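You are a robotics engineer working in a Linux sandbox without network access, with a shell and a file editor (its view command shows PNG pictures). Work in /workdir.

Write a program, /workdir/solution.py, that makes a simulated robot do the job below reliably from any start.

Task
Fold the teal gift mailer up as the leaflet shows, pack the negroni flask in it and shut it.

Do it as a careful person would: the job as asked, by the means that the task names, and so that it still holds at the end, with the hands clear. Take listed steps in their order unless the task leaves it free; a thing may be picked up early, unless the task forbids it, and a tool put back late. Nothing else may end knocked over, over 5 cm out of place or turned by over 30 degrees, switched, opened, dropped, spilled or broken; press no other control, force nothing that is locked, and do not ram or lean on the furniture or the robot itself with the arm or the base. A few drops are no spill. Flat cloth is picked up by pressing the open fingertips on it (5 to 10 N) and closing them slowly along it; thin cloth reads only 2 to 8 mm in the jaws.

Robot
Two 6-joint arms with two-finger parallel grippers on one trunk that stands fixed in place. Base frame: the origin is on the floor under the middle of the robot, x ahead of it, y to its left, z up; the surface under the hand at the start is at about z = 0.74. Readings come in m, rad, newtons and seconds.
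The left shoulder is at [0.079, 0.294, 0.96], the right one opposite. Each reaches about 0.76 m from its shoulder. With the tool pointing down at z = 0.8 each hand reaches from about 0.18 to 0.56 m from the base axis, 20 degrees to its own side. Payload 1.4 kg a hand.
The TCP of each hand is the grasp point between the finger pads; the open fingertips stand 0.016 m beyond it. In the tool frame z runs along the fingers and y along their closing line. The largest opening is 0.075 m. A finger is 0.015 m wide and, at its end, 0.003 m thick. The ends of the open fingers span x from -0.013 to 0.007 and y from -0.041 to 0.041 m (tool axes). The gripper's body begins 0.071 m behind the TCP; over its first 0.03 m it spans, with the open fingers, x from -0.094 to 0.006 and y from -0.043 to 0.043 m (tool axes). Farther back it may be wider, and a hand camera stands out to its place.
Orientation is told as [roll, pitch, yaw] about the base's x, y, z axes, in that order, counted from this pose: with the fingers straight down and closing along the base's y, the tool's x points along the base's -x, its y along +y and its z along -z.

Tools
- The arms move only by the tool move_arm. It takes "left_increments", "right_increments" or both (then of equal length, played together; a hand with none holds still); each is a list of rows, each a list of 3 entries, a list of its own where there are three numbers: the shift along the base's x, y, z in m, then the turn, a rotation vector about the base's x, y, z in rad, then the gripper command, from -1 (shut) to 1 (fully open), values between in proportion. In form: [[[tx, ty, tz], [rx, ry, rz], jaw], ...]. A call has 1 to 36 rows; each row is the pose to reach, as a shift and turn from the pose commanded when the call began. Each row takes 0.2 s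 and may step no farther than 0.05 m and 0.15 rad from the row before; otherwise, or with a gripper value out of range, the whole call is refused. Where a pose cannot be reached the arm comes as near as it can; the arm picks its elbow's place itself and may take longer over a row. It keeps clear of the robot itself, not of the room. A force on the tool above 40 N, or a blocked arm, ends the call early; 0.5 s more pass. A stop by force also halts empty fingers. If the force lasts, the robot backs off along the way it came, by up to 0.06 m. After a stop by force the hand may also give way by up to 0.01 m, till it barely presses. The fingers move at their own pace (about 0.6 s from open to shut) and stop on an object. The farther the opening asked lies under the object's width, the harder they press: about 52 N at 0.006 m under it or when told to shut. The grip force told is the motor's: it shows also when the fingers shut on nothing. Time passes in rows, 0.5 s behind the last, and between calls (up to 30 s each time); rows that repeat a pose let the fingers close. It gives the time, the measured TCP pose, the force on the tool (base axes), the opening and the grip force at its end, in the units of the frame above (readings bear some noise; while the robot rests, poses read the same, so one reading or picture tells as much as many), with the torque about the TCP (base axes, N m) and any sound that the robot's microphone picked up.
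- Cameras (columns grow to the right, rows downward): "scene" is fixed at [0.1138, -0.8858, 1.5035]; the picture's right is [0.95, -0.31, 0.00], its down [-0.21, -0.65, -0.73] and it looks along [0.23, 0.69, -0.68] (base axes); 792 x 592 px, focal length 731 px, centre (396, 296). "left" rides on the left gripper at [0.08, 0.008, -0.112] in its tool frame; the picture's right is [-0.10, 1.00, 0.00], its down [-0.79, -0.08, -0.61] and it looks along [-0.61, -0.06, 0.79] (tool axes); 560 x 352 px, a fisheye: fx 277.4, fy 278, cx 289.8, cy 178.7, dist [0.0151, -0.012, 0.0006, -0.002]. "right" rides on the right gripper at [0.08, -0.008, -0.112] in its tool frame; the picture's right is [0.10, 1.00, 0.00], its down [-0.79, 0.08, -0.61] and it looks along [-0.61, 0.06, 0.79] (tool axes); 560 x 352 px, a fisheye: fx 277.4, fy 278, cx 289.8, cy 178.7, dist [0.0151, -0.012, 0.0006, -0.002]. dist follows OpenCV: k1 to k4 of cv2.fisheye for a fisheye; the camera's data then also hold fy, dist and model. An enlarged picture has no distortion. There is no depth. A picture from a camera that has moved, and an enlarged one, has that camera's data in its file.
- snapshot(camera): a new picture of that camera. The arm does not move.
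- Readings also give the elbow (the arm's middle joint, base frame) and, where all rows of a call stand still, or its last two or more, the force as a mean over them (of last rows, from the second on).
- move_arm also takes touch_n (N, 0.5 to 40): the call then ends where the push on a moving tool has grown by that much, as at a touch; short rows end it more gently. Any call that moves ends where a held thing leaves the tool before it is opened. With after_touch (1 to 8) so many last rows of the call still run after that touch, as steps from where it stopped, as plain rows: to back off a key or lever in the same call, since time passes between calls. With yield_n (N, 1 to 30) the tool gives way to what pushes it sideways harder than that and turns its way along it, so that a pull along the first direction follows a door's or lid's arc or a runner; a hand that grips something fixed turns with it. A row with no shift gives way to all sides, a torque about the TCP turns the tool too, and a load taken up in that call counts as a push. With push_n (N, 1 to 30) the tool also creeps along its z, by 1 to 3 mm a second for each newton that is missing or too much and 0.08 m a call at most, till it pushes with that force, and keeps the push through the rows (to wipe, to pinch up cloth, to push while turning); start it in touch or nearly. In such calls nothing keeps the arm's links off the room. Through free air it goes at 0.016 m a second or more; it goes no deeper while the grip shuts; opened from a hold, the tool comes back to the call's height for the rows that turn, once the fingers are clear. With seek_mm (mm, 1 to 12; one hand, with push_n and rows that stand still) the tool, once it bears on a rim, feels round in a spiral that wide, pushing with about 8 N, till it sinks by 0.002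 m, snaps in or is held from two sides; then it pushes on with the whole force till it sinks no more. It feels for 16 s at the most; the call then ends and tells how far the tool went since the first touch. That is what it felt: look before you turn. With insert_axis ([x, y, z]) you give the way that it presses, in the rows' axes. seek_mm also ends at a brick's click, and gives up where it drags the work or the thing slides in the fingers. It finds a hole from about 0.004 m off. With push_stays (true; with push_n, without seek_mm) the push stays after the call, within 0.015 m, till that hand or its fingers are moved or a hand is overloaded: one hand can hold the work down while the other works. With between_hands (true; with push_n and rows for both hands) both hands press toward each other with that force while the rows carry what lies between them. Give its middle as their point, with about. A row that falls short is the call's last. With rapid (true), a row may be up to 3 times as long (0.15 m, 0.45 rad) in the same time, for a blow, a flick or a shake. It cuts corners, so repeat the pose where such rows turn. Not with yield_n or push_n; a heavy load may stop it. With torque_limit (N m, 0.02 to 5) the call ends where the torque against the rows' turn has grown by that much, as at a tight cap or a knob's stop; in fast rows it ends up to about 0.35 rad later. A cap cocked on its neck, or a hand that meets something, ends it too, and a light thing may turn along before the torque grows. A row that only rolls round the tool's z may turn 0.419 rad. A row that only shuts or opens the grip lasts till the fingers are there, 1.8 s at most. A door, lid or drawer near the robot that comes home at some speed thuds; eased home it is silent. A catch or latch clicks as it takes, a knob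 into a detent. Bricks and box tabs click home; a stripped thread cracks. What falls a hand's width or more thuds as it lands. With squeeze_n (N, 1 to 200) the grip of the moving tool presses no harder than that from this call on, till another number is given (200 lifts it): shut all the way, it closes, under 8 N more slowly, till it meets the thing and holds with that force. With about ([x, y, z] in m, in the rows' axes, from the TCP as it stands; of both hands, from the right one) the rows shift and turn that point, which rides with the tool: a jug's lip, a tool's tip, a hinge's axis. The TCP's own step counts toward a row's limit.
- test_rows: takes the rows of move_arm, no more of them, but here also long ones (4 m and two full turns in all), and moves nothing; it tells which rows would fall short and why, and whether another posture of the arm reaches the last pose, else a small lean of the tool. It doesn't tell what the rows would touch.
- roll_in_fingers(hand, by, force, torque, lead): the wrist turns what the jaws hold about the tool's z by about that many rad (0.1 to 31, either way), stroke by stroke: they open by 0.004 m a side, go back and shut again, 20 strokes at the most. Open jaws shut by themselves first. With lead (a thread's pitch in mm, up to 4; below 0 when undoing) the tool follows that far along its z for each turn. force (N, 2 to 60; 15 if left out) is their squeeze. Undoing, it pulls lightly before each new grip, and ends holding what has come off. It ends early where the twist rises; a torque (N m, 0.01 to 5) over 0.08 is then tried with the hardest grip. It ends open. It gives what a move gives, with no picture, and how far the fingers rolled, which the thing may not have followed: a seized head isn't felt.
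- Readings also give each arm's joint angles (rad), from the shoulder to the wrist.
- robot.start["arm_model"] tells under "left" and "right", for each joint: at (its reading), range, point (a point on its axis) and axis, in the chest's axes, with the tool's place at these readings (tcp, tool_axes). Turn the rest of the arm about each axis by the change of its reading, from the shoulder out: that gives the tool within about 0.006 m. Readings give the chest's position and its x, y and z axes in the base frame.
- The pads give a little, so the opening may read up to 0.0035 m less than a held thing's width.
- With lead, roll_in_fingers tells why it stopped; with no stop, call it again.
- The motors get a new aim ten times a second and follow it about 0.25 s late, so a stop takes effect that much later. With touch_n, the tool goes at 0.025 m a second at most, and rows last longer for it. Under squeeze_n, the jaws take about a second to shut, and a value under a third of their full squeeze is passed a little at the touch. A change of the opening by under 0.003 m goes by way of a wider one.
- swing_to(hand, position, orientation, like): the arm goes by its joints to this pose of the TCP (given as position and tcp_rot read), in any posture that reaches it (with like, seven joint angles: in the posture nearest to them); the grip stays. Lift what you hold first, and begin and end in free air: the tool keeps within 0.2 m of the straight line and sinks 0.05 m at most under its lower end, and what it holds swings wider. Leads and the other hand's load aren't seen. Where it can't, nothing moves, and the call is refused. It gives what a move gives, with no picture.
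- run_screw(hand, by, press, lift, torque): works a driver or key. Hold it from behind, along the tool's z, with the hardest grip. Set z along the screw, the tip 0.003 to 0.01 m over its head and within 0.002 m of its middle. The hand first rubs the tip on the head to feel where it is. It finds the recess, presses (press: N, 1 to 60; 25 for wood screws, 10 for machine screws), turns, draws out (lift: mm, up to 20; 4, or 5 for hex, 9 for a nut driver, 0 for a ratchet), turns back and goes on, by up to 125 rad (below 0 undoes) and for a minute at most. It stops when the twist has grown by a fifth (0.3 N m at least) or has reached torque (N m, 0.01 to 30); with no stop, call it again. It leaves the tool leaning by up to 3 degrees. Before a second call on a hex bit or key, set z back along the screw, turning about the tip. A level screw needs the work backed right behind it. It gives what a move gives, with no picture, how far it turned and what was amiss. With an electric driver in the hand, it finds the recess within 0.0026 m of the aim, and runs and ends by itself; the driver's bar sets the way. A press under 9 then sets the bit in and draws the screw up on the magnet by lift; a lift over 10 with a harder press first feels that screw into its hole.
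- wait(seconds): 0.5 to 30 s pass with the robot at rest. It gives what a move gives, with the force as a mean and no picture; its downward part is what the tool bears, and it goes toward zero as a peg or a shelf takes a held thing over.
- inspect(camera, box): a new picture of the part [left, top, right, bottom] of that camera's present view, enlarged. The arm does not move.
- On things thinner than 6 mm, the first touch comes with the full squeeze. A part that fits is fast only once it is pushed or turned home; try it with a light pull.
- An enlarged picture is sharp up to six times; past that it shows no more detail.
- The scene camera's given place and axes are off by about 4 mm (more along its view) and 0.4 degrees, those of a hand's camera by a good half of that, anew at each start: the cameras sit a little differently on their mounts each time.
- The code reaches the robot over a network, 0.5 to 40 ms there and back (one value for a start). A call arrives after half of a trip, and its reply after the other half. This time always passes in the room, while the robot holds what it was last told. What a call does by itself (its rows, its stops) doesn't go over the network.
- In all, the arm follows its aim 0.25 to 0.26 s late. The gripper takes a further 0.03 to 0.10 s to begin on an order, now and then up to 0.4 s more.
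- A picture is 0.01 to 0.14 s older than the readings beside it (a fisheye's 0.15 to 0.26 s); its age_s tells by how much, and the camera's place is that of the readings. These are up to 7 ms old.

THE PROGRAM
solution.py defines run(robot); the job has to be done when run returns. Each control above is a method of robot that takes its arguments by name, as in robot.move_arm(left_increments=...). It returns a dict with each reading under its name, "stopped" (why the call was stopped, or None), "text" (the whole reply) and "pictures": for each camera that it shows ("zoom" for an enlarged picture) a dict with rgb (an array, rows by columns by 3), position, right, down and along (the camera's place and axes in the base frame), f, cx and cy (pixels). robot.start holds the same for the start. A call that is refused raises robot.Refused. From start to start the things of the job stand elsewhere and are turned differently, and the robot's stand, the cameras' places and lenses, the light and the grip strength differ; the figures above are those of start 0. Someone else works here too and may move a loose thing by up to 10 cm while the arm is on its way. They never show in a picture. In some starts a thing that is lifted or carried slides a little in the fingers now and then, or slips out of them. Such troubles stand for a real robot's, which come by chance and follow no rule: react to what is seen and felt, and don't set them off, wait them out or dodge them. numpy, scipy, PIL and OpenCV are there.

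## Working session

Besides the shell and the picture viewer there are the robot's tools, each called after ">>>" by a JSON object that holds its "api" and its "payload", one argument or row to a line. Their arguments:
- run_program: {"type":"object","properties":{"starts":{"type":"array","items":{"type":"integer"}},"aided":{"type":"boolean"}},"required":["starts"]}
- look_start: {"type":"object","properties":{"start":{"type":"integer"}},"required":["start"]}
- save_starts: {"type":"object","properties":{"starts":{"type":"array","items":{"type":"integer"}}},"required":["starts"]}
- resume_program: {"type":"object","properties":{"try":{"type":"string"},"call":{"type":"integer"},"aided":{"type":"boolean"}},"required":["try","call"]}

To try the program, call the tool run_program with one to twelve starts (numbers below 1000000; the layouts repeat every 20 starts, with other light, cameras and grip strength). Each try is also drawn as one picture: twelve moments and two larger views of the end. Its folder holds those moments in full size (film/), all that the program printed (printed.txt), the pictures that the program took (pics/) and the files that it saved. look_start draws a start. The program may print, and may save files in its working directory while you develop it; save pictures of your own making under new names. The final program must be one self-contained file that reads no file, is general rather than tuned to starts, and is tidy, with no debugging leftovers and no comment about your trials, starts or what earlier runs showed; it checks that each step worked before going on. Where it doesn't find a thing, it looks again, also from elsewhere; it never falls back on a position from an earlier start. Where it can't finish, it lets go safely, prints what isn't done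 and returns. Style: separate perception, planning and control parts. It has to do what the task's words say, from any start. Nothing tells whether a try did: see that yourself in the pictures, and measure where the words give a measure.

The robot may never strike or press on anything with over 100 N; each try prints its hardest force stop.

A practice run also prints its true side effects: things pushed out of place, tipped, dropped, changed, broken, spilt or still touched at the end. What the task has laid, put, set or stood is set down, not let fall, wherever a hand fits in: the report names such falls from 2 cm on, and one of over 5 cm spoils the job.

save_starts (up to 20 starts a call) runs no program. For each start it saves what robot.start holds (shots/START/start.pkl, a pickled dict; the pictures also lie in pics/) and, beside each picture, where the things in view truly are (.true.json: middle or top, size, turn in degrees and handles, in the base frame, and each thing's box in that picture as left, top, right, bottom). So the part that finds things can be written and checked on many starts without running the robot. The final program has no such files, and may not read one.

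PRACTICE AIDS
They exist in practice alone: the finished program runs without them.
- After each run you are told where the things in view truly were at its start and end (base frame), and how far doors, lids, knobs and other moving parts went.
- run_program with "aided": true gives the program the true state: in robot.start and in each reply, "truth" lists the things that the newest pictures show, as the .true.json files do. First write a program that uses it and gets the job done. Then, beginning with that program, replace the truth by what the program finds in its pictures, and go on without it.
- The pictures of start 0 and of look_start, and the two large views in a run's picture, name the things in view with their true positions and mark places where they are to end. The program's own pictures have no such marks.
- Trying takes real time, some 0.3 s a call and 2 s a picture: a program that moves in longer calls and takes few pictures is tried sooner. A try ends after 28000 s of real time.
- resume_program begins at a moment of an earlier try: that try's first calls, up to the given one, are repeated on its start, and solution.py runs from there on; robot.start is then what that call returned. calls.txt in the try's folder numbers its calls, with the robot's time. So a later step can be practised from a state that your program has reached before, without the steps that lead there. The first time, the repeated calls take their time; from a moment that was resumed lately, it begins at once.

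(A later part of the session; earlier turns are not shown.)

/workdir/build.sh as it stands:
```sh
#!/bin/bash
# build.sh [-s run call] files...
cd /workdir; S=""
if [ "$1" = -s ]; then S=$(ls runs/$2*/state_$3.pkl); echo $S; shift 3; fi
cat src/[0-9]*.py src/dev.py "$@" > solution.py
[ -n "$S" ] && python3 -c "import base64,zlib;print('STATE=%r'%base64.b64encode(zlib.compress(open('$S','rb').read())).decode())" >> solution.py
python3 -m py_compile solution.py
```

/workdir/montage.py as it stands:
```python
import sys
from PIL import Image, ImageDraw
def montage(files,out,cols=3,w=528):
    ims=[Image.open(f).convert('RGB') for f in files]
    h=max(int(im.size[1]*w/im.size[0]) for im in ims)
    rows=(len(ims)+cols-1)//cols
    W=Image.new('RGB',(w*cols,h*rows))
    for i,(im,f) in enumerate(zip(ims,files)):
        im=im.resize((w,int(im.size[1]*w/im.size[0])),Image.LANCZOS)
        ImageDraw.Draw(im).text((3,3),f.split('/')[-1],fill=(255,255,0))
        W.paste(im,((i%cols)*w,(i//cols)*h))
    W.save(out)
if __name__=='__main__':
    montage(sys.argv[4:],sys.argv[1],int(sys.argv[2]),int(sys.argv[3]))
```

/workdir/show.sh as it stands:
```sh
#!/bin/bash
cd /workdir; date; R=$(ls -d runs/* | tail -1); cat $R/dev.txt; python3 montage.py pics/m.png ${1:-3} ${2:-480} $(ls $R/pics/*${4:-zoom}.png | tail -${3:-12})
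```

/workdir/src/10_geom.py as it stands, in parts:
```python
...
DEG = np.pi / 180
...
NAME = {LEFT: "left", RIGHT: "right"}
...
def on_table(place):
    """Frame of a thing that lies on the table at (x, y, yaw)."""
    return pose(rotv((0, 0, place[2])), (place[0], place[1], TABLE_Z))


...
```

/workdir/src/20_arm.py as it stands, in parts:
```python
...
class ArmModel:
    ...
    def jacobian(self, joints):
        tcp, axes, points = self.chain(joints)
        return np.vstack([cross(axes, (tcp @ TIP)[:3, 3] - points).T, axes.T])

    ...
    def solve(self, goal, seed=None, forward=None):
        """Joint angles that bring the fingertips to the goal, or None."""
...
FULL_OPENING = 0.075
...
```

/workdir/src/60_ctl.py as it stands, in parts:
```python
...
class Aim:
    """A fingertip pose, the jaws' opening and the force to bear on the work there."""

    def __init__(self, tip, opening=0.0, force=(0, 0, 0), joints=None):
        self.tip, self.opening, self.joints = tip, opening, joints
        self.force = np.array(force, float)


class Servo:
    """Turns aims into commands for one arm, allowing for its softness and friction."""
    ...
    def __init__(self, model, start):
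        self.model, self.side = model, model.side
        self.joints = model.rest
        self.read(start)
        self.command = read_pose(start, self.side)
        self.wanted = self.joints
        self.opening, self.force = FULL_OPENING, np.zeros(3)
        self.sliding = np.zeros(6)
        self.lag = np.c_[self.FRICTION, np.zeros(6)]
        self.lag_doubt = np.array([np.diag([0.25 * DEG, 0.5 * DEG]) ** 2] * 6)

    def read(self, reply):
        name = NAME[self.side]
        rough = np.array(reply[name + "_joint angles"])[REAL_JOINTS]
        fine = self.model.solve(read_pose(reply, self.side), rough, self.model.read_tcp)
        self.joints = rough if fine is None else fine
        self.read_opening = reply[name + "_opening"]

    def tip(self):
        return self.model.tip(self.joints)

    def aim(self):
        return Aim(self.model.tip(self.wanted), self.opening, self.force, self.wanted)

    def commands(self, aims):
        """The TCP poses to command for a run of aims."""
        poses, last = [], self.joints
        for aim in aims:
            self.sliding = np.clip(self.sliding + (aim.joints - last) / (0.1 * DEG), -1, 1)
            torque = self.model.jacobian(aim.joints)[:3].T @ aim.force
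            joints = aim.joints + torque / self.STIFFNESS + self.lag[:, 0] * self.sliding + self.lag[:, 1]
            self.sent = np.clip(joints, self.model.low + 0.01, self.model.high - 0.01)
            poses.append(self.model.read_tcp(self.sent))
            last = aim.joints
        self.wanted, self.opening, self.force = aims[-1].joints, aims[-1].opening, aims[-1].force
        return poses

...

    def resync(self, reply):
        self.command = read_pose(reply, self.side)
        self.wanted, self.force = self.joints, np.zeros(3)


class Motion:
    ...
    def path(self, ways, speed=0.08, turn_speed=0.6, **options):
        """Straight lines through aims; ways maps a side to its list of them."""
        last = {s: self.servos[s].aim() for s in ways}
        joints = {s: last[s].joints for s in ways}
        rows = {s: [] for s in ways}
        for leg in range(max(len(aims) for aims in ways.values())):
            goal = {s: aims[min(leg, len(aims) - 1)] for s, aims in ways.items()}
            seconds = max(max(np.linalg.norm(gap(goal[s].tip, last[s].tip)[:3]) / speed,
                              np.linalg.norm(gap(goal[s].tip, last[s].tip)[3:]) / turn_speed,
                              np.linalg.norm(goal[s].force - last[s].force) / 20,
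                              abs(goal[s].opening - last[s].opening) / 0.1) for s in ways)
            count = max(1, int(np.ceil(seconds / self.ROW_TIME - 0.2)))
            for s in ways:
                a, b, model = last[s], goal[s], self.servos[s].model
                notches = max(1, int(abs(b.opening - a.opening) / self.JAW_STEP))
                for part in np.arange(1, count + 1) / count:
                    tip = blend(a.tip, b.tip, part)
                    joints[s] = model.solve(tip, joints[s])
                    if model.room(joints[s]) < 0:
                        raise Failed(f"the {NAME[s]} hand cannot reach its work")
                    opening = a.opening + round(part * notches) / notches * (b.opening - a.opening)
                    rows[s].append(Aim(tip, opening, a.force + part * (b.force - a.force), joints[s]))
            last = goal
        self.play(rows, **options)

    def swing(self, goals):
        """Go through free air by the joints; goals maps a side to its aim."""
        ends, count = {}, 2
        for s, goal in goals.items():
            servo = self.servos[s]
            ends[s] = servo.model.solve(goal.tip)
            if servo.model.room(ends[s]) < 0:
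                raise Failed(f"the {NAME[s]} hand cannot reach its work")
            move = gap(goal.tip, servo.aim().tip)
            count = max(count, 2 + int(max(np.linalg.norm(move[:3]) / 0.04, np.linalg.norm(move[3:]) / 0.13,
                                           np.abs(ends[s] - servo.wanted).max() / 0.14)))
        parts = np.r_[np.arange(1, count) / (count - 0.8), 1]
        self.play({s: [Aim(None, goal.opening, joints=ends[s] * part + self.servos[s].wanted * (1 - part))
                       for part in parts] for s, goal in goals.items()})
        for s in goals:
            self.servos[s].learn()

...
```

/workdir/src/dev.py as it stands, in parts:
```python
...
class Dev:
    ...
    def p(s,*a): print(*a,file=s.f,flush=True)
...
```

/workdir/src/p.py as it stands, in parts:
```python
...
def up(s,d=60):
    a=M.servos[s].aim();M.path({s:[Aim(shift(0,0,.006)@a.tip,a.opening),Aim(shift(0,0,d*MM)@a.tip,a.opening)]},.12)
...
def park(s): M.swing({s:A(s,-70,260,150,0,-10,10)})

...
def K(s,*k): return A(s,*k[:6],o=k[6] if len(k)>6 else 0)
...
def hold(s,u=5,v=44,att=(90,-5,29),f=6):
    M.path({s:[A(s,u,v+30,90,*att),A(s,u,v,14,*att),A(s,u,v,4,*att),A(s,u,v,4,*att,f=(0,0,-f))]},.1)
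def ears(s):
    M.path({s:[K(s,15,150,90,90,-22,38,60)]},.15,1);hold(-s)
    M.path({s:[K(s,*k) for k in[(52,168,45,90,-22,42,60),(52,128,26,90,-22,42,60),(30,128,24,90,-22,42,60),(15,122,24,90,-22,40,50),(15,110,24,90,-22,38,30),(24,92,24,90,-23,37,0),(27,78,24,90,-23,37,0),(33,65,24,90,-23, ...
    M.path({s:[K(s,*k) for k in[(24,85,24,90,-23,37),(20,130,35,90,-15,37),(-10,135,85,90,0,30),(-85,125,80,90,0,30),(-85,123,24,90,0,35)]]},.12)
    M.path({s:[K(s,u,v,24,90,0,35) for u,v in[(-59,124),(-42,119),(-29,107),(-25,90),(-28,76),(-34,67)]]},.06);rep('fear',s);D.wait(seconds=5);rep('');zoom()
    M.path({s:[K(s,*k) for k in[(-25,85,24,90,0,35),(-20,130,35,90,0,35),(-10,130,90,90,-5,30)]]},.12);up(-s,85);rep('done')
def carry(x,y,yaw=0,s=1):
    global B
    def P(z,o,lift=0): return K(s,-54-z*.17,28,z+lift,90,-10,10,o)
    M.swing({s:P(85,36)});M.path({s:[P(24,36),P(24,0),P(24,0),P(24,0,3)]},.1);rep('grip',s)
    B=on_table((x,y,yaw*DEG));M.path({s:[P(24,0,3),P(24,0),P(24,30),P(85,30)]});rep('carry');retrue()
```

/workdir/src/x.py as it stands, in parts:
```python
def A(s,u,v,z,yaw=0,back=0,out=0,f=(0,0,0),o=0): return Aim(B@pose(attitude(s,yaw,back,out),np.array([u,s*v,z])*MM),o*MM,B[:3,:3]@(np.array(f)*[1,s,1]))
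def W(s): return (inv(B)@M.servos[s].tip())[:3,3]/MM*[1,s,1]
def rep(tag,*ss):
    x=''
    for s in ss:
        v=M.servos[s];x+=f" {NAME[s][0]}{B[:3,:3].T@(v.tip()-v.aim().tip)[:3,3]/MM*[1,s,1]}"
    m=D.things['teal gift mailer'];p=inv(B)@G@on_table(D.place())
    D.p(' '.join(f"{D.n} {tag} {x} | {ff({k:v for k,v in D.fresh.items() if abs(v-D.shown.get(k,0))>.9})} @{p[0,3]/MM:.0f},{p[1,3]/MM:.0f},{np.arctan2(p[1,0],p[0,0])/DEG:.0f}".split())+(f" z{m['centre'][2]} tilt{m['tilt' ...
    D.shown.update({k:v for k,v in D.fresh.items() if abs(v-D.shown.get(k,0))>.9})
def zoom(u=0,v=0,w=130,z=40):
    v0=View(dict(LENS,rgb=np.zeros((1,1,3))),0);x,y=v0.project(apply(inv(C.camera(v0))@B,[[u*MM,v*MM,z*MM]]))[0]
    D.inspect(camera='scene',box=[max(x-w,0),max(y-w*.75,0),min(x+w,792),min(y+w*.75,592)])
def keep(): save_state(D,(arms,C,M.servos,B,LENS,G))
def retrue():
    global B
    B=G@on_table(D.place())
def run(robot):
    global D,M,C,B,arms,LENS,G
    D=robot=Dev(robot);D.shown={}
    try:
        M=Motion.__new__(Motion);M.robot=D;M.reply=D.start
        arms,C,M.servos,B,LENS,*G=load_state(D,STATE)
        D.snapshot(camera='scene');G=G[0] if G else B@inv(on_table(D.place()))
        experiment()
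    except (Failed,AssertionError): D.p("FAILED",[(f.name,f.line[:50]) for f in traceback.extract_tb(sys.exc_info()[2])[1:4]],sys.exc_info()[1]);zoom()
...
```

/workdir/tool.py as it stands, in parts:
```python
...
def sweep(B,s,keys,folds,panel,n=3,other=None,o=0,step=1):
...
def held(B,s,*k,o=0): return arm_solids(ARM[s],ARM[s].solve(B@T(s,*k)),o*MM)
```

View /workdir/pics/m.png

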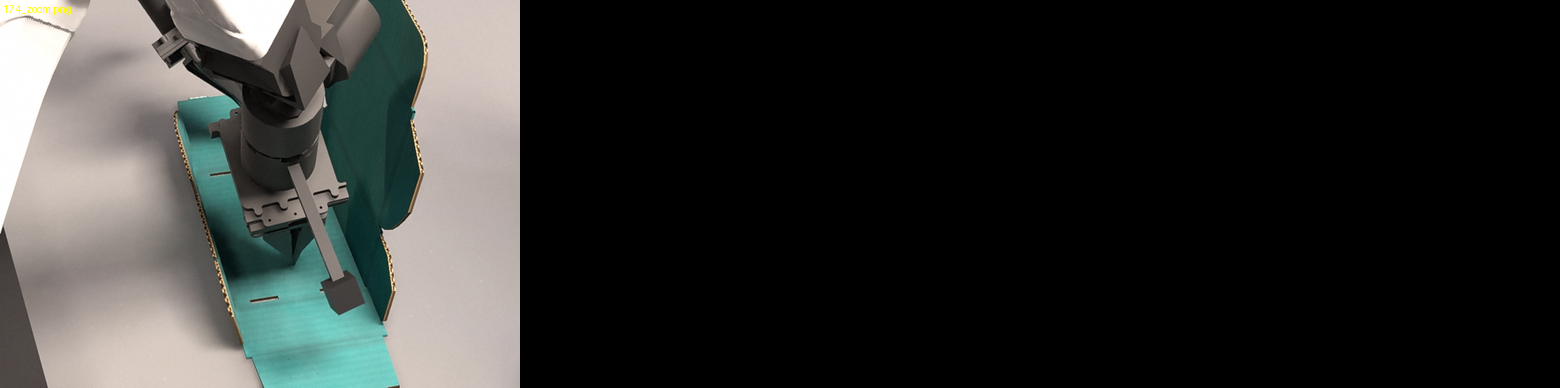

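```bash
cd /workdir; tail -5 runs/041_start0/calls.txt | cut -c1-300; cat > src/e6.py <<'E'
def experiment():
    def F(t,s): 
        o=D.wait(seconds=.5);M.servos[s].read(o);rep(f"{t} F{o[NAME[s]+'_wrist_force']} T{o[NAME[s]+'_torque']} at{W(s)}")
    s=1
    M.path({s:[K(s,15,150,90,90,-22,38,60)]},.15,1)
    for att in ((90,-5,29),(90,0,5),(0,-25,20)):
        M.path({-s:[A(-s,5,74,90,*att),A(-s,5,44,14,*att)]},.1);F('air',-s)
        for z in (6,4,2,0):
            M.path({-s:[A(-s,5,44,z,*att)]},.1);F(z,-s)
            if M.reply['right_wrist_force'][2]>22: break
        D.wait(seconds=5);F('5s',-s)
        M.path({s:[K(s,15,170,110,90,-22,38,60),K(s,15,150,90,90,-22,38,60)]},.03);F('other',-s)
        up(-s,85)
E
./build.sh -s 041 132 src/x.py src/p.py src/e6.py
```

```text
132 206.6 s move_arm
133 208.1 s move_arm
134 213.1 s move_arm
135 216.8 s move_arm
136 216.8 s inspect
runs/041_start0/state_132.pkl
```

>>> {"api": "resume_program", "payload": {
  "try": "041_start0",
  "call": 132,
  "aided": true
}}

```text
start 0: the program ran to its end; ended at 278 s after 47 calls; force stops 0; side effects: none; picture: runs/042_start0/film.png
truly, at the start (base frame, m): teal gift mailer middle [0.29, -0.026, 0.741], turned -94.0 degrees; negroni flask middle [0.45, 0.341, 0.753], turned 97.0 degrees; teal gift mailer inside top [0.294, -0.026, 0.743], turned -94.0 degrees; teal gift mailer left inner wall middle [0.303, 0.156, 0.741], turned to 0.0 degrees (shut 90.0, open 0.0); teal gift mailer left wall top middle [0.301, 0.126, 0.741], turned to 0.0 degrees (shut 90.0, open 0.0); teal gift mailer left outer wall middle [0.299, 0.095, 0.741], turned to -0.0 degrees (shut 90.0, open 0.0); teal gift mailer left back ear middle [0.378, 0.082, 0.741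], turned to 0.0 degrees (shut 90.0, open 0.0); teal gift mailer right outer wall middle [0.282, -0.146, 0.741], turned to -0.0 degrees (shut 90.0, open 0.0); teal gift mailer right front ear middle [0.203, -0.133, 0.741], turned to -0.0 degrees (shut 90.0, open 0.0); teal gift mailer front wall middle [0.209, -0.02, 0.741], turned to 0.0 degrees (shut 90.0, open 0.0); teal gift mailer left front ear middle [0.218, 0.093, 0.741], turned to -0.0 degrees (shut 90.0, open 0.0); teal gift mailer right wall top middle [0.28, -0.177, 0.741], turned to 0.0 degrees (shut 90.0, open 0.0); teal gift mailer left lid wing middle [0.459, 0.065, 0.741], turned to 0.0 degrees (shut 90.0, open 0.0); teal gift mailer right back ear middle [0.363, -0.144, 0.741], turned to 0.0 degrees (shut 90.0, open 0.0); teal gift mailer back wall middle [0.372, -0.031, 0.741], turned to -0.0 degrees (shut 90.0, open 0.0); teal gift mailer right inner wall middle [0.278, -0.207, 0.741], turned to 0.0 degrees (shut 90.0, open 0.0)
truly, at the end (base frame, m): teal gift mailer middle [0.38, 0.053, 0.741], turned -89.0 degrees; negroni flask middle [0.45, 0.341, 0.753], turned 97.0 degrees; teal gift mailer inside top [0.384, 0.054, 0.743], turned -89.0 degrees; teal gift mailer left lid wing middle [0.459, 0.157, 0.846], turned to 1.3 degrees (shut 90.0, open 0.0); teal gift mailer right lid wing middle [0.464, -0.046, 0.846], turned to 1.2 degrees (shut 90.0, open 0.0); teal gift mailer lid middle [0.462, 0.055, 0.845], turned to 0.2 degrees (shut 90.0, open 0.0); teal gift mailer left wall top middle [0.376, 0.205, 0.742], turned to 0.2 degrees (shut 90.0, open 0.0); teal gift mailer left back ear middle [0.438, 0.168, 0.767], turned to -0.8 degrees (shut 90.0, open 0.0); teal gift mailer front wall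 middle [0.32, 0.052, 0.768], turned to 77.4 degrees (shut 90.0, open 0.0); teal gift mailer left inner wall middle [0.376, 0.236, 0.742], turned to 0.0 degrees (shut 90.0, open 0.0); teal gift mailer back wall middle [0.441, 0.055, 0.768], turned to 75.1 degrees (shut 90.0, open 0.0); teal gift mailer left front ear middle [0.32, 0.165, 0.768], turned to 5.3 degrees (shut 90.0, open 0.0); teal gift mailer left outer wall middle [0.377, 0.174, 0.742], turned to 0.0 degrees (shut 90.0, open 0.0); teal gift mailer right front ear middle [0.323, -0.062, 0.767], turned to -1.2 degrees (shut 90.0, open 0.0); teal gift mailer right back ear middle [0.444, -0.059, 0.767], turned to -0.3 degrees (shut 90.0, open 0.0); teal gift mailer right outer wall middle [0.383, -0.068, 0.742], turned to 0.5 degrees (shut 90.0, open 0.0)
truly, parts that move: teal gift mailer left inner wall turns from 90 (shut) to 0 (open) degrees: 0 at the start, 0 to 0 on the way, 0 at the end; teal gift mailer left wall top turns from 90 (shut) to 0 (open) degrees: 0 at the start, 0 to 0.2 on the way, 0.2 at the end; teal gift mailer left outer wall turns from 90 (shut) to 0 (open) degrees: -0 at the start, -0 to 0.1 on the way, 0 at the end; teal gift mailer left back ear turns from 90 (shut) to 0 (open) degrees: 0 at the start, -0.8 to 0 on the way, -0.8 at the end; teal gift mailer right outer wall turns from 90 (shut) to 0 (open) degrees: -0 at the start, -0 to 0.7 on the way, 0.5 at the end; teal gift mailer right front ear turns from 90 (shut) to 0 (open) degrees: -0 at the start, -1.3 to -0 on the way, -1.2 at the end; teal gift mailer front wall turns from 90 (shut) to 0 (open) degrees: 0 at the start, 0 to 79.6 on the way, 77.4 at the end; teal gift mailer left front ear turns from 90 (shut) to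 0 (open) degrees: -0 at the start, -0 to 5.3 on the way, 5.3 at the end
```

```bash
cd /workdir; cat runs/042*/dev.txt
```

```text
136 air F[-2.1, -2.3, 1.3] T[-0.02, 0.01, 0.03] at[ 6. 42.2 15. ] | back=76 front=78 Rfear=-1.3 Lwing=1.4 Rtop=1.1 Lfear=5.3 @-0,-0,0
138 6 F[-0.2, -1.2, 5.1] T[-0.12, 0.06, -0.06] at[ 4.4 43.9 7. ] | Rwing=1.2 @-0,-0,0
140 4 F[-3.5, -3.5, 6.8] T[-0.07, 0.0, 0.04] at[ 4.1 43.5 6.5] | @-0,-0,0
142 2 F[-4.1, -4.1, 12.1] T[-0.18, -0.01, -0.01] at[ 4.5 43.4 5.4] | @1,-0,0
144 0 F[-5.5, -7.0, 16.7] T[-0.16, 0.09, -0.09] at[ 4.2 43. 4.9] | @1,-0,0
146 5s F[-4.2, -5.4, 16.5] T[-0.17, 0.12, -0.04] at[ 4.3 42.8 5. ] | @1,1,0
148 other F[-4.2, -4.8, 16.7] T[-0.2, 0.12, -0.04] at[ 4.4 42.7 5. ] | @1,1,0
151 air F[-1.9, -3.9, 0.7] T[-0.04, 0.07, 0.04] at[ 6.6 43.6 13.6] | @1,1,0
153 6 F[-0.9, -1.1, 2.4] T[-0.04, 0.07, -0.04] at[ 6.6 44.1 5.3] | @1,1,0
155 4 F[1.8, 1.3, 7.6] T[-0.05, 0.07, -0.06] at[ 6.7 44.3 4.9] | @1,1,0
157 2 F[1.6, 0.9, 8.3] T[-0.15, 0.07, -0.02] at[ 6.3 44.4 4.5] | @1,1,0
159 0 F[1.8, 2.5, 12.7] T[-0.15, 0.06, 0.0] at[ 6.3 44.5 4. ] | @1,1,0
161 5s F[0.6, 1.6, 11.4] T[-0.16, 0.08, 0.01] at[ 6. 44.3 4. ] | @1,1,0
163 other F[1.3, 1.2, 12.0] T[-0.16, 0.08, 0.03] at[ 6.1 44.4 4. ] | @1,1,0
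166 air F[-2.2, -2.5, 3.0] T[-0.04, 0.02, 0.01] at[ 7. 41.7 14.8] | @1,1,0
168 6 F[-1.5, -1.9, 4.6] T[-0.09, 0.06, -0.07] at[ 4.9 42.7 6.6] | @2,2,0
170 4 F[-4.0, -2.8, 8.2] T[-0.12, 0.05, 0.01] at[ 5.8 42.4 6. ] | @3,3,0
172 2 F[-4.7, -4.6, 10.6] T[-0.16, 0.04, 0.01] at[ 7. 40.9 5.3] | @4,4,0
174 0 F[-4.0, -4.8, 15.8] T[-0.18, 0.11, 0.0] at[ 7.5 40.1 4.6] | @5,5,0
176 5s F[-3.8, -4.6, 15.5] T[-0.2, 0.1, 0.01] at[ 7.7 39.9 4.7] | @5,5,0
178 other F[-4.0, -5.0, 15.3] T[-0.19, 0.1, 0.02] at[ 7.6 39.7 4.7] | @5,6,0
```

```bash
cd /workdir; ls runs/041_start0/pics | tail -12; ls runs/041_start0/film; python3 montage.py pics/m.png 3 560 $(ls runs/041_start0/pics/*.png | tail -7 | head -6)
```

```text
166_scene.json
166_scene.png
174_zoom.json
174_zoom.png
00_181s.png
01_181s.png
02_197s.png
03_197s.png
04_197s.png
05_197s.png
06_197s.png
07_208s.png
08_208s.png
09_208s.png
10_217s.png
11_217s.png
```

View /workdir/pics/m.png

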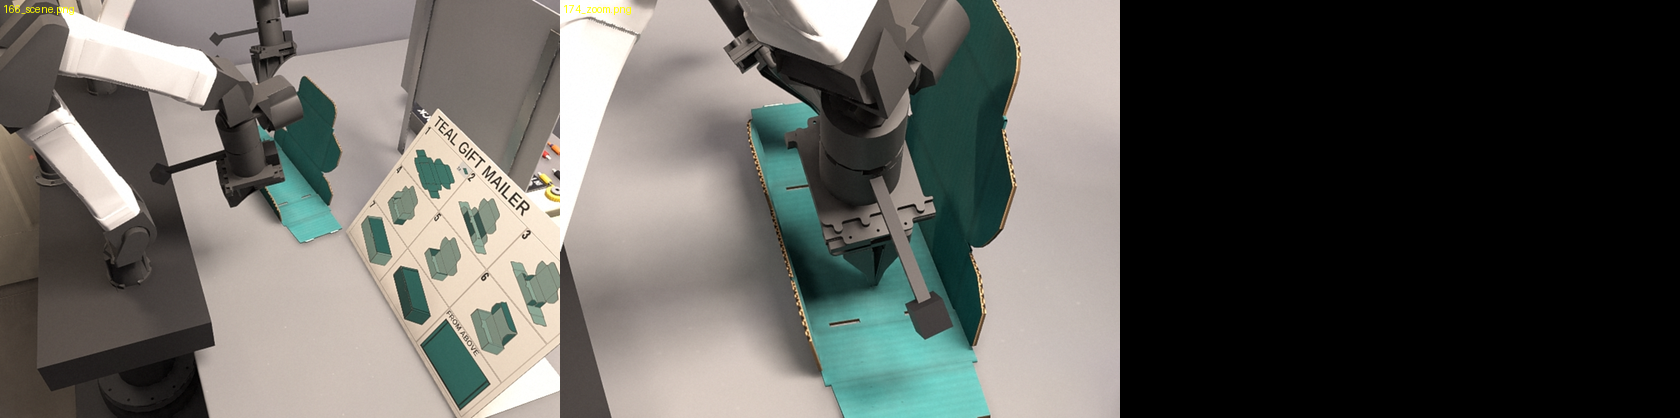

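```bash
cd /workdir; cat >> src/p.py <<'E'
def FF(): return ' '.join(n[0].upper()+'F'+str(np.round(M.reply[n+'_wrist_force']).astype(int)) for n in('left','right'))
def steps(s,keys,speed=.06,cams=()):
    for k in keys:
        M.path({s:[k if isinstance(k,Aim) else K(s,*k)]},speed)
        for c in cams: D.snapshot(camera=NAME[c]) if c else zoom()
        rep(f'{np.round(W(s)).astype(int)} {FF()}',s)
E
cat > src/e6.py <<'E'
def experiment():
    s=1
    M.path({s:[K(s,15,150,90,90,-22,38,60)]},.15,1);hold(-s)
    steps(s,[(52,168,45,90,-22,42,60),(52,128,26,90,-22,42,60)])
    steps(s,[(30,128,24,90,-22,42,60),(15,122,24,90,-22,40,50),(15,110,24,90,-22,38,30),(24,92,24,90,-23,37,0),(27,78,24,90,-23,37,0),(33,65,24,90,-23,37,0)],cams=[1])
E
./build.sh -s 041 132 src/x.py src/p.py src/e6.py
```

```text
runs/041_start0/state_132.pkl
```

>>> {"api": "resume_program", "payload": {
  "try": "041_start0",
  "call": 132,
  "aided": true
}}

```text
start 0: the program ran to its end; ended at 221 s after 17 calls; force stops 0; side effects: gift is still touched; picture: runs/043_start0/film.png
truly, at the start (base frame, m): teal gift mailer middle [0.29, -0.026, 0.741], turned -94.0 degrees; negroni flask middle [0.45, 0.341, 0.753], turned 97.0 degrees; teal gift mailer inside top [0.294, -0.026, 0.743], turned -94.0 degrees; teal gift mailer left inner wall middle [0.303, 0.156, 0.741], turned to 0.0 degrees (shut 90.0, open 0.0); teal gift mailer left wall top middle [0.301, 0.126, 0.741], turned to 0.0 degrees (shut 90.0, open 0.0); teal gift mailer left outer wall middle [0.299, 0.095, 0.741], turned to -0.0 degrees (shut 90.0, open 0.0); teal gift mailer left back ear middle [0.378, 0.082, 0.741], turned to 0.0 degrees (shut 90.0, open 0.0); teal gift mailer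 right outer wall middle [0.282, -0.146, 0.741], turned to -0.0 degrees (shut 90.0, open 0.0); teal gift mailer right front ear middle [0.203, -0.133, 0.741], turned to -0.0 degrees (shut 90.0, open 0.0); teal gift mailer front wall middle [0.209, -0.02, 0.741], turned to 0.0 degrees (shut 90.0, open 0.0); teal gift mailer left front ear middle [0.218, 0.093, 0.741], turned to -0.0 degrees (shut 90.0, open 0.0); teal gift mailer right wall top middle [0.28, -0.177, 0.741], turned to 0.0 degrees (shut 90.0, open 0.0); teal gift mailer left lid wing middle [0.459, 0.065, 0.741], turned to 0.0 degrees (shut 90.0, open 0.0); teal gift mailer right back ear middle [0.363, -0.144, 0.741], turned to 0.0 degrees (shut 90.0, open 0.0); teal gift mailer back wall middle [0.372, -0.031, 0.741], turned to -0.0 degrees (shut 90.0, open 0.0); teal gift mailer right inner wall middle [0.278, -0.207, 0.741], turned to 0.0 degrees (shut 90.0, open 0.0)
truly, at the end (base frame, m): teal gift mailer middle [0.383, 0.048, 0.741], turned -93.0 degrees; teal gift mailer inside top [0.387, 0.048, 0.743], turned -93.0 degrees; teal gift mailer left back ear middle [0.436, 0.155, 0.77], turned to 32.3 degrees (shut 90.0, open 0.0); teal gift mailer left outer wall middle [0.389, 0.169, 0.742], turned to 0.2 degrees (shut 90.0, open 0.0); teal gift mailer right outer wall middle [0.377, -0.073, 0.742], turned to 0.5 degrees (shut 90.0, open 0.0); teal gift mailer back wall middle [0.443, 0.045, 0.769], turned to 77.7 degrees (shut 90.0, open 0.0); teal gift mailer front wall middle [0.323, 0.051, 0.768], turned to 77.5 degrees (shut 90.0, open 0.0); teal gift mailer right back ear middle [0.436, -0.069, 0.767], turned to -0.3 degrees (shut 90.0, open 0.0); teal gift mailer right front ear middle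 [0.317, -0.062, 0.767], turned to -1.3 degrees (shut 90.0, open 0.0); teal gift mailer left front ear middle [0.331, 0.164, 0.768], turned to 5.4 degrees (shut 90.0, open 0.0); teal gift mailer left wall top middle [0.391, 0.199, 0.742], turned to 0.2 degrees (shut 90.0, open 0.0); teal gift mailer left lid wing middle [0.465, 0.146, 0.847], turned to 1.3 degrees (shut 90.0, open 0.0); teal gift mailer right wall top middle [0.375, -0.104, 0.742], turned to 1.0 degrees (shut 90.0, open 0.0); teal gift mailer lid middle [0.46, 0.044, 0.846], turned to -0.5 degrees (shut 90.0, open 0.0); teal gift mailer left inner wall middle [0.392, 0.23, 0.742], turned to 0.0 degrees (shut 90.0, open 0.0); teal gift mailer right lid wing middle [0.454, -0.058, 0.847], turned to 1.2 degrees (shut 90.0, open 0.0)
truly, parts that move: teal gift mailer left inner wall turns from 90 (shut) to 0 (open) degrees: 0 at the start, 0 to 0 on the way, 0 at the end; teal gift mailer left wall top turns from 90 (shut) to 0 (open) degrees: 0 at the start, 0 to 0.2 on the way, 0.2 at the end; teal gift mailer left outer wall turns from 90 (shut) to 0 (open) degrees: -0 at the start, -0 to 0.2 on the way, 0.2 at the end; teal gift mailer left back ear turns from 90 (shut) to 0 (open) degrees: 0 at the start, -0.8 to 43.4 on the way, 32.3 at the end; teal gift mailer right outer wall turns from 90 (shut) to 0 (open) degrees: -0 at the start, -0 to 0.7 on the way, 0.5 at the end; teal gift mailer right front ear turns from 90 (shut) to 0 (open) degrees: -0 at the start, -1.3 to -0 on the way, -1.3 at the end; teal gift mailer front wall turns from 90 (shut) to 0 (open) degrees: 0 at the start, 0 to 79.6 on the way, 77.5 at the end; teal gift mailer left front ear turns from 90 (shut) to 0 (open) degrees: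 -0 at the start, -0 to 5.4 on the way, 5.4 at the end
```

```bash
cd /workdir; ./show.sh 3 520 6 left
```

```text
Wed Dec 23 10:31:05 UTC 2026
136 [ 52 170 44] LF[-2 -1 1] RF[-3 -5 20] l[-0.2 2.1 -1.2] | back=76 front=78 Rfear=-1.3 Lwing=1.4 Rtop=1.1 Rwing=1.2 Rinner=1.2 @-0,-0,0
137 [ 49 128 25] LF[0 1 2] RF[-3 -3 20] l[-3.1 0.3 -1. ] | Lfear=5.3 @-0,-0,0
139 [ 30 129 25] LF[ 2 0 -2] RF[-2 -4 20] l[0.2 1. 0.5] | Lbear=9.7 @-0,-0,0
141 [ 18 123 27] LF[2 1 0] RF[-3 -3 19] l[3.1 1.2 2.6] | Lbear=33 back=79 @-0,-0,0
143 [ 28 119 28] LF[0 4 2] RF[-3 -5 20] l[13.1 8.5 3.9] | Lbear=43 back=77 @-0,-0,0
145 [24 91 25] LF[-2 1 2] RF[-6 -6 19] l[ 0.3 -1.4 0.8] | Lbear=32 back=78 @8,-0,-4
147 [28 77 25] LF[-1 1 1] RF[-5 -5 19] l[ 1.1 -1.3 0.5] | @8,-0,-4
149 [36 63 25] LF[-2 1 2] RF[-4 -5 19] l[ 2.6 -1.6 1.1] | @8,-0,-4
```

View /workdir/pics/m.png

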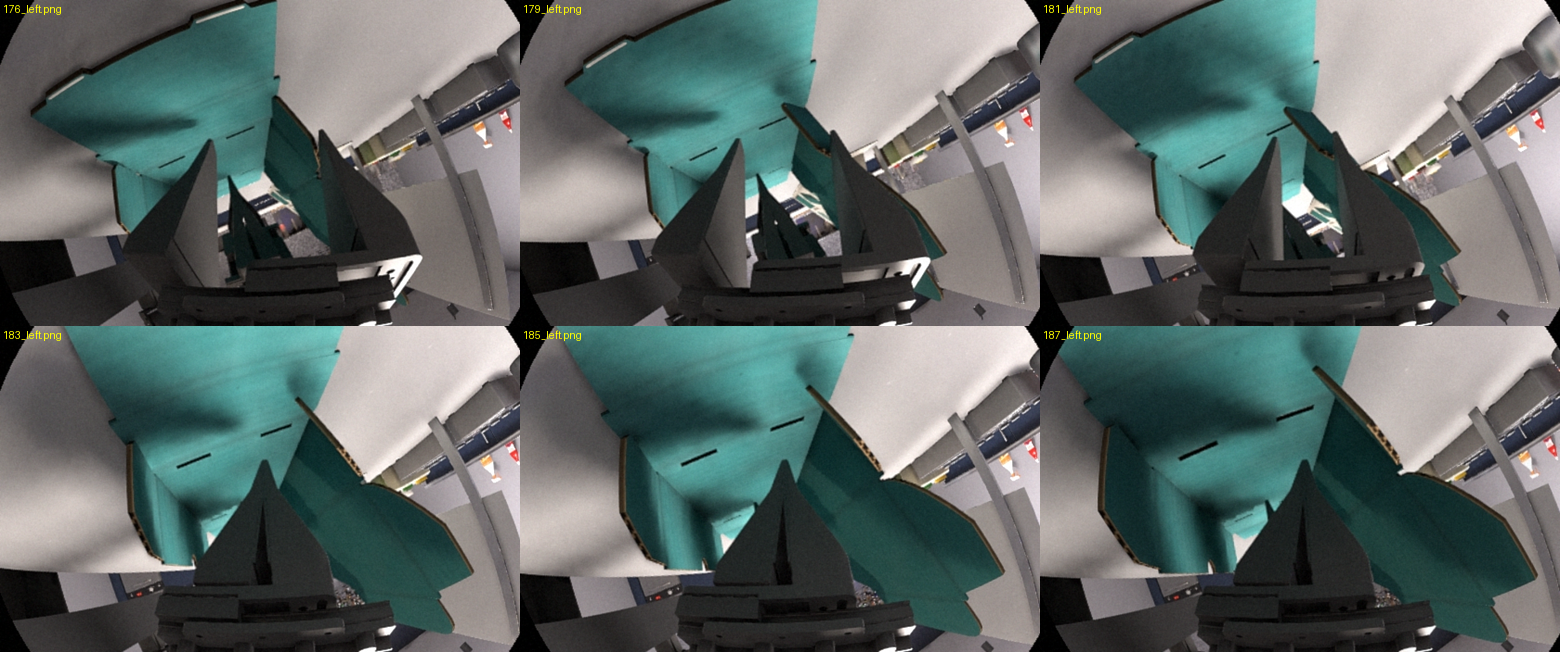

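```bash
cd /workdir; cat > s3.py <<'E'
from tool import *
B=on_table((.36,.07,-12*DEG));F={'front':78,'back':77}
for s in (-1,):
    hk=(5,44,3,90,-5,29);O=held(B,-s,*hk)
    def arc(sg,e,r,z,*att): return (sg*(54+z*.22-r*np.sin(e*DEG)),90+r*np.cos(e*DEG),z,*att)
    for yaw,outs,backs in((90,(50,50,48,44,40,37,37),(0,0,-8,-18,-23,-23,-23)),(45,(55,55,52,48,44,40,40),(0,0,-10,-20,-25,-28,-28)),(0,(58,58,55,52,50,50,50),(0,0,-10,-20,-25,-25,-25))):
      K=[(85,175,50,yaw,0,outs[0])]+[arc(1,e,r,24,yaw,b,o) for (e,r),b,o in zip(((-38,41),(-8,32),(25,32),(55,32),(85,32),(110,32),(130,32)),backs,outs)]
      f=sweep(B,s,K,F,('back ear',s),other=O)
E
timeout 280 python3 s3.py
```

```text
[ 85 175  50  90   0  50] -> 0 leaf=19
[ 85 122  24  90   0  50] -> 0 leaf=16 card=-2((finger, 1, 2), (wing, -1))
[ 64 122  24  90   0  50] -> 14 card=-3((finger, -1, 2), (wing, -1))
[ 46 119  24  90  -8  48] -> 46 card=6(rail, (wing, -1))
[ 33 108  24  90 -18  44] -> 73 card=11(rail, (wing, -1))
[ 27  93  24  90 -23  40] -> 97 card=13((finger, 1, 0), floor)
[ 29  79  24  90 -23  37] -> 122 other=14(rail, (finger, 1, 2)) card=11((finger, 1, 0), floor)
[ 35  69  24  90 -23  37] -> 141 other=10(rail, (finger, 1, 2)) card=17((finger, 1, 0), floor)
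[ 85 175  50  45   0  55] -> 0 leaf=-1
[ 85 122  24  45   0  55] -> 0 table=19 leaf=-2 card=15(rail, (wing, -1))
[ 64 122  24  45   0  55] -> 10 table=19 leaf=17 card=12(rail, (wing, -1))
[ 46 119  24  45 -10  52] -> 34 table=17 card=5((finger, 1, 2), (wing, -1))
[ 33 108  24  45 -20  48] -> 64 table=14 card=4((finger, 1, 3), (wing, -1))
[ 27  93  24  45 -25  44] -> 96 table=15 card=6((finger, -1, 3), (wing, -1))
[ 29  79  24  45 -28  40] -> 121 table=18 card=6(rail, (wing, -1))
[ 35  69  24  45 -28  40] -> 141 card=2(rail, (wing, -1))
[ 85 175  50   0   0  58] -> 0 leaf=-20
[ 85 122  24   0   0  58] -> 0 leaf=-27
[ 64 122  24   0   0  58] -> 9 leaf=-12 card=15((finger, -1, 0), (outer, -1))
[ 46 119  24   0 -10  55] -> 39 leaf=11 card=15((finger, -1, 0), (outer, -1))
[ 33 108  24   0 -20  52] -> 66 card=17((finger, -1, 0), (outer, -1))
[ 27  93  24   0 -25  50] -> 93 card=12(rail, (wing, -1))
[ 29  79  24   0 -25  50] -> 119 card=4((finger, 1, 2), (wing, -1))
[ 35  69  24   0 -25  50] -> 141 card=-2(rail, (wing, -1))
```

```bash
cd /workdir; python3 - <<'E'
s=open('src/60_ctl.py').read()
s=s.replace('''    """A fingertip pose, the jaws' opening and the force to bear on the work there."""

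    def __init__(self, tip, opening=0.0, force=(0, 0, 0), joints=None):
        self.tip, self.opening, self.joints = tip, opening, joints
''','''    """A fingertip pose, the jaws' opening and the force to bear on the work there.

    The trim is added to the joints' command to make up for a load that was felt.
    """

    def __init__(self, tip, opening=0.0, force=(0, 0, 0), joints=None, trim=0.0):
        self.tip, self.opening, self.joints, self.trim = tip, opening, joints, trim
''')
s=s.replace("self.opening, self.force = FULL_OPENING, np.zeros(3)","self.opening, self.force, self.trim = FULL_OPENING, np.zeros(3), 0.0")
s=s.replace("self.opening, self.force, self.wanted)","self.opening, self.force, self.wanted, self.trim)")
s=s.replace("joints = aim.joints + torque / self.STIFFNESS + self.lag[:, 0] * self.sliding + self.lag[:, 1]","joints = aim.joints + aim.trim + torque / self.STIFFNESS + self.lag[:, 0] * self.sliding + self.lag[:, 1]")
s=s.replace("self.wanted, self.opening, self.force = aims[-1].joints, aims[-1].opening, aims[-1].force","self.wanted, self.opening, self.force, self.trim = aim.joints, aim.opening, aim.force, aim.trim")
s=s.replace("self.wanted, self.force = self.joints, np.zeros(3)","self.wanted, self.force, self.trim = self.joints, np.zeros(3), 0.0")
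s=s.replace("rows[s].append(Aim(tip, opening, a.force + part * (b.force - a.force), joints[s]))","rows[s].append(Aim(tip, opening, a.force + part * (b.force - a.force), joints[s],\n                                       a.trim + part * (b.trim - a.trim)))")
s=s.replace('''    def resync(self, reply):''','''    def miss(self):
        return (self.tip() - self.model.tip(self.wanted))[:3, 3]

    def next_trim(self, most):
        """The trim that makes up for the present miss, pressing by `most` newtons at the most."""
        levers = self.model.jacobian(self.joints)[:3]
        give = levers.T / self.STIFFNESS[:, None]
        wish = levers @ (self.trim + 0.9 * (self.wanted - self.joints))
        force = np.linalg.solve(levers @ give, wish)
        return give @ force * min(1, most / (np.linalg.norm(force) + 1e-9))

    def resync(self, reply):''')
s=s.replace('''    def swing(self, goals):''','''    def follow(self, ways, most=10, speed=0.06, **options):
        """Like path, but aim by aim, making up for what the work pushes the hands off their way."""
        for leg in range(max(len(aims) for aims in ways.values())):
            goals = {s: aims[min(leg, len(aims) - 1)] for s, aims in ways.items()}
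            self.path({s: [Aim(aim.tip, aim.opening, aim.force, trim=self.servos[s].next_trim(most))]
                       for s, aim in goals.items()}, speed, **options)

    def swing(self, goals):''')
open('src/60_ctl.py','w').write(s)
s=open('src/x.py').read()
s=s.replace("        D.snapshot(camera='scene');","        for v in M.servos.values(): v.trim=getattr(v,'trim',0.)\n        D.snapshot(camera='scene');")
open('src/x.py','w').write(s)
s=open('src/p.py').read()
s=s.replace("def steps(s,keys,speed=.06,cams=()):","def steps(s,keys,speed=.06,cams=(),most=10):").replace("M.path({s:[k if isinstance(k,Aim) else K(s,*k)]},speed)","M.follow({s:[k if isinstance(k,Aim) else K(s,*k)]},most,speed)")
s=s.replace("rep(f'{np.round(W(s)).astype(int)} {FF()}',s)","v=M.servos[s];f=np.linalg.pinv(v.model.jacobian(v.joints)[:3].T)@(v.trim*v.STIFFNESS);rep(f'{np.round(W(s)).astype(int)} t{np.round(f).astype(int)} {FF()}',s)")
a=s.index('def ears');b=s.index('def carry')
s=s[:a]+'''def arc(sg,e,r,z,*att): return (sg*(54+z*.22-r*np.sin(e*DEG)),90+r*np.cos(e*DEG),z+r*np.sin(e*DEG)*.2,*att)
def ears(s):
    M.path({s:[K(s,15,165,90,65,-10,45)]},.15,1);hold(-s,f=3)
    M.path({s:[K(s,70,175,50,65,-5,54),K(s,*arc(1,-36,40,24,65,0,54))]},.1)
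    steps(s,[arc(1,e,32,24,*a) for e,*a in((-8,65,0,54),(25,75,-8,50),(55,85,-18,45),(85,90,-23,40),(110,90,-23,37),(130,90,-23,37),(133,90,-23,37))]);D.wait(seconds=5);rep('');D.snapshot(camera=NAME[s])
    M.path({s:[K(s,*k) for k in[(24,85,30,90,-23,37),(20,130,35,90,-15,37),(-10,135,85,90,0,30),(-85,125,80,90,-10,30),arc(-1,-36,40,24,90,-15,35)]]},.12)
    steps(s,[arc(-1,e,32,24,90,b,35) for e,b in((-8,-15),(25,-10),(55,-5),(85,0),(110,0),(128,0),(131,0))]);D.wait(seconds=5);rep('');D.snapshot(camera=NAME[s])
    M.path({s:[K(s,*k) for k in[(-25,85,30,90,0,35),(-20,130,35,90,0,35),(-10,130,90,90,-5,30)]]},.12);up(-s,85);D.snapshot(camera=NAME[s]);rep('done')
'''+s[b:]
open('src/p.py','w').write(s)
E
cat > src/e6.py <<'E'
def experiment():
    ears(1);retrue();park(-1);carry(.36,.07,-15);keep();M.path({1:[K(1,0,120,100,90,-5,25)]},.15);ears(-1);zoom();retrue();keep()
E
./build.sh -s 041 132 src/x.py src/p.py src/e6.py;  timeout 250 python3 dry.py | cut -c1-250
```

```text
runs/041_start0/state_132.pkl
136 M.path({s:[K(s,70,175,50,65,-5,54),K(s,*arc(1,-36, [((camera, table), 5)]
166 M.path({s:[K(s,70,175,50,65,-5,54),K(s,*arc(1,-36, [((camera, table), 5)]
176 M.path({s:[K(s,*k) for k in[(24,85,30,90,-23,37),( [((motor, plate), 3), ((rail, plate), 7)]
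dry done
```

```bash
cd /workdir; sed -i 's/65,-5,54/65,-5,51/; s/24,65,0,54/26,65,0,51/; s/(-8,65,0,54),(25,75,-8,50)/(-8,65,0,51),(25,75,-8,49)/' src/p.py; sed -i 's/carry(.36,.07,-15)/carry(.375,.07,-12)/' src/e6.py
./build.sh -s 041 132 src/x.py src/p.py src/e6.py;  timeout 250 python3 dry.py | cut -c1-250
```

```text
runs/041_start0/state_132.pkl
dry done
```

>>> {"api": "resume_program", "payload": {
  "try": "041_start0",
  "call": 132,
  "aided": true
}}

```text
start 0: the program ran to its end; ended at 293 s after 57 calls; force stops 0; side effects: none; picture: runs/044_start0/film.png
truly, at the start (base frame, m): teal gift mailer middle [0.29, -0.026, 0.741], turned -94.0 degrees; negroni flask middle [0.45, 0.341, 0.753], turned 97.0 degrees; teal gift mailer inside top [0.294, -0.026, 0.743], turned -94.0 degrees; teal gift mailer left inner wall middle [0.303, 0.156, 0.741], turned to 0.0 degrees (shut 90.0, open 0.0); teal gift mailer left wall top middle [0.301, 0.126, 0.741], turned to 0.0 degrees (shut 90.0, open 0.0); teal gift mailer left outer wall middle [0.299, 0.095, 0.741], turned to -0.0 degrees (shut 90.0, open 0.0); teal gift mailer left back ear middle [0.378, 0.082, 0.741], turned to 0.0 degrees (shut 90.0, open 0.0); teal gift mailer right outer wall middle [0.282, -0.146, 0.741], turned to -0.0 degrees (shut 90.0, open 0.0); teal gift mailer right front ear middle [0.203, -0.133, 0.741], turned to -0.0 degrees (shut 90.0, open 0.0); teal gift mailer front wall middle [0.209, -0.02, 0.741], turned to 0.0 degrees (shut 90.0, open 0.0); teal gift mailer left front ear middle [0.218, 0.093, 0.741], turned to -0.0 degrees (shut 90.0, open 0.0); teal gift mailer right wall top middle [0.28, -0.177, 0.741], turned to 0.0 degrees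 (shut 90.0, open 0.0); teal gift mailer left lid wing middle [0.459, 0.065, 0.741], turned to 0.0 degrees (shut 90.0, open 0.0); teal gift mailer right back ear middle [0.363, -0.144, 0.741], turned to 0.0 degrees (shut 90.0, open 0.0); teal gift mailer back wall middle [0.372, -0.031, 0.741], turned to -0.0 degrees (shut 90.0, open 0.0); teal gift mailer right inner wall middle [0.278, -0.207, 0.741], turned to 0.0 degrees (shut 90.0, open 0.0)
truly, at the end (base frame, m): teal gift mailer middle [0.394, 0.078, 0.741], turned -96.0 degrees; negroni flask middle [0.45, 0.341, 0.753], turned 97.0 degrees; teal gift mailer inside top [0.398, 0.078, 0.743], turned -96.0 degrees; teal gift mailer right front ear middle [0.344, -0.01, 0.774], turned to 82.7 degrees (shut 90.0, open 0.0); teal gift mailer left lid wing middle [0.477, 0.166, 0.849], turned to 44.3 degrees (shut 90.0, open 0.0); teal gift mailer left back ear middle [0.442, 0.165, 0.773], turned to 85.9 degrees (shut 90.0, open 0.0); teal gift mailer lid middle [0.48, 0.069, 0.844], turned to -1.0 degrees (shut 90.0, open 0.0); teal gift mailer left front ear middle [0.363, 0.176, 0.774], turned to 79.1 degrees (shut 90.0, open 0.0); teal gift mailer right wall top middle [0.378, -0.073, 0.742], turned to 0.9 degrees (shut 90.0, open 0.0); teal gift mailer right back ear middle [0.423, -0.021, 0.773], turned to 76.9 degrees (shut 90.0, open 0.0); teal gift mailer right outer wall middle [0.381, -0.042, 0.742], turned to 0.0 degrees (shut 90.0, open 0.0); teal gift mailer back wall middle [0.456, 0.072, 0.768], turned to 72.9 degrees (shut 90.0, open 0.0); teal gift mailer right inner wall middle [0.375, -0.103, 0.743], turned to 1.0 degrees (shut 90.0, open 0.0); teal gift mailer right lid wing middle [0.462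, -0.03, 0.847], turned to 24.7 degrees (shut 90.0, open 0.0); teal gift mailer front wall middle [0.331, 0.085, 0.767], turned to 70.9 degrees (shut 90.0, open 0.0); teal gift mailer left outer wall middle [0.407, 0.199, 0.742], turned to 0.1 degrees (shut 90.0, open 0.0)
truly, parts that move: teal gift mailer left inner wall turns from 90 (shut) to 0 (open) degrees: 0 at the start, 0 to 0 on the way, 0 at the end; teal gift mailer left wall top turns from 90 (shut) to 0 (open) degrees: 0 at the start, 0 to 0.2 on the way, 0.2 at the end; teal gift mailer left outer wall turns from 90 (shut) to 0 (open) degrees: -0 at the start, -0 to 0.2 on the way, 0.1 at the end; teal gift mailer left back ear turns from 90 (shut) to 0 (open) degrees: 0 at the start, -0.8 to 147.4 on the way, 85.9 at the end; teal gift mailer right outer wall turns from 90 (shut) to 0 (open) degrees: -0 at the start, -0 to 0.7 on the way, 0 at the end; teal gift mailer right front ear turns from 90 (shut) to 0 (open) degrees: -0 at the start, -1.3 to 146 on the way, 82.7 at the end; teal gift mailer front wall turns from 90 (shut) to 0 (open) degrees: 0 at the start, 0 to 92.6 on the way, 70.9 at the end; teal gift mailer left front ear turns from 90 (shut) to 0 (open) degrees: -0 at the start, -0 to 136.1 on the way, 79.1 at the end
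```

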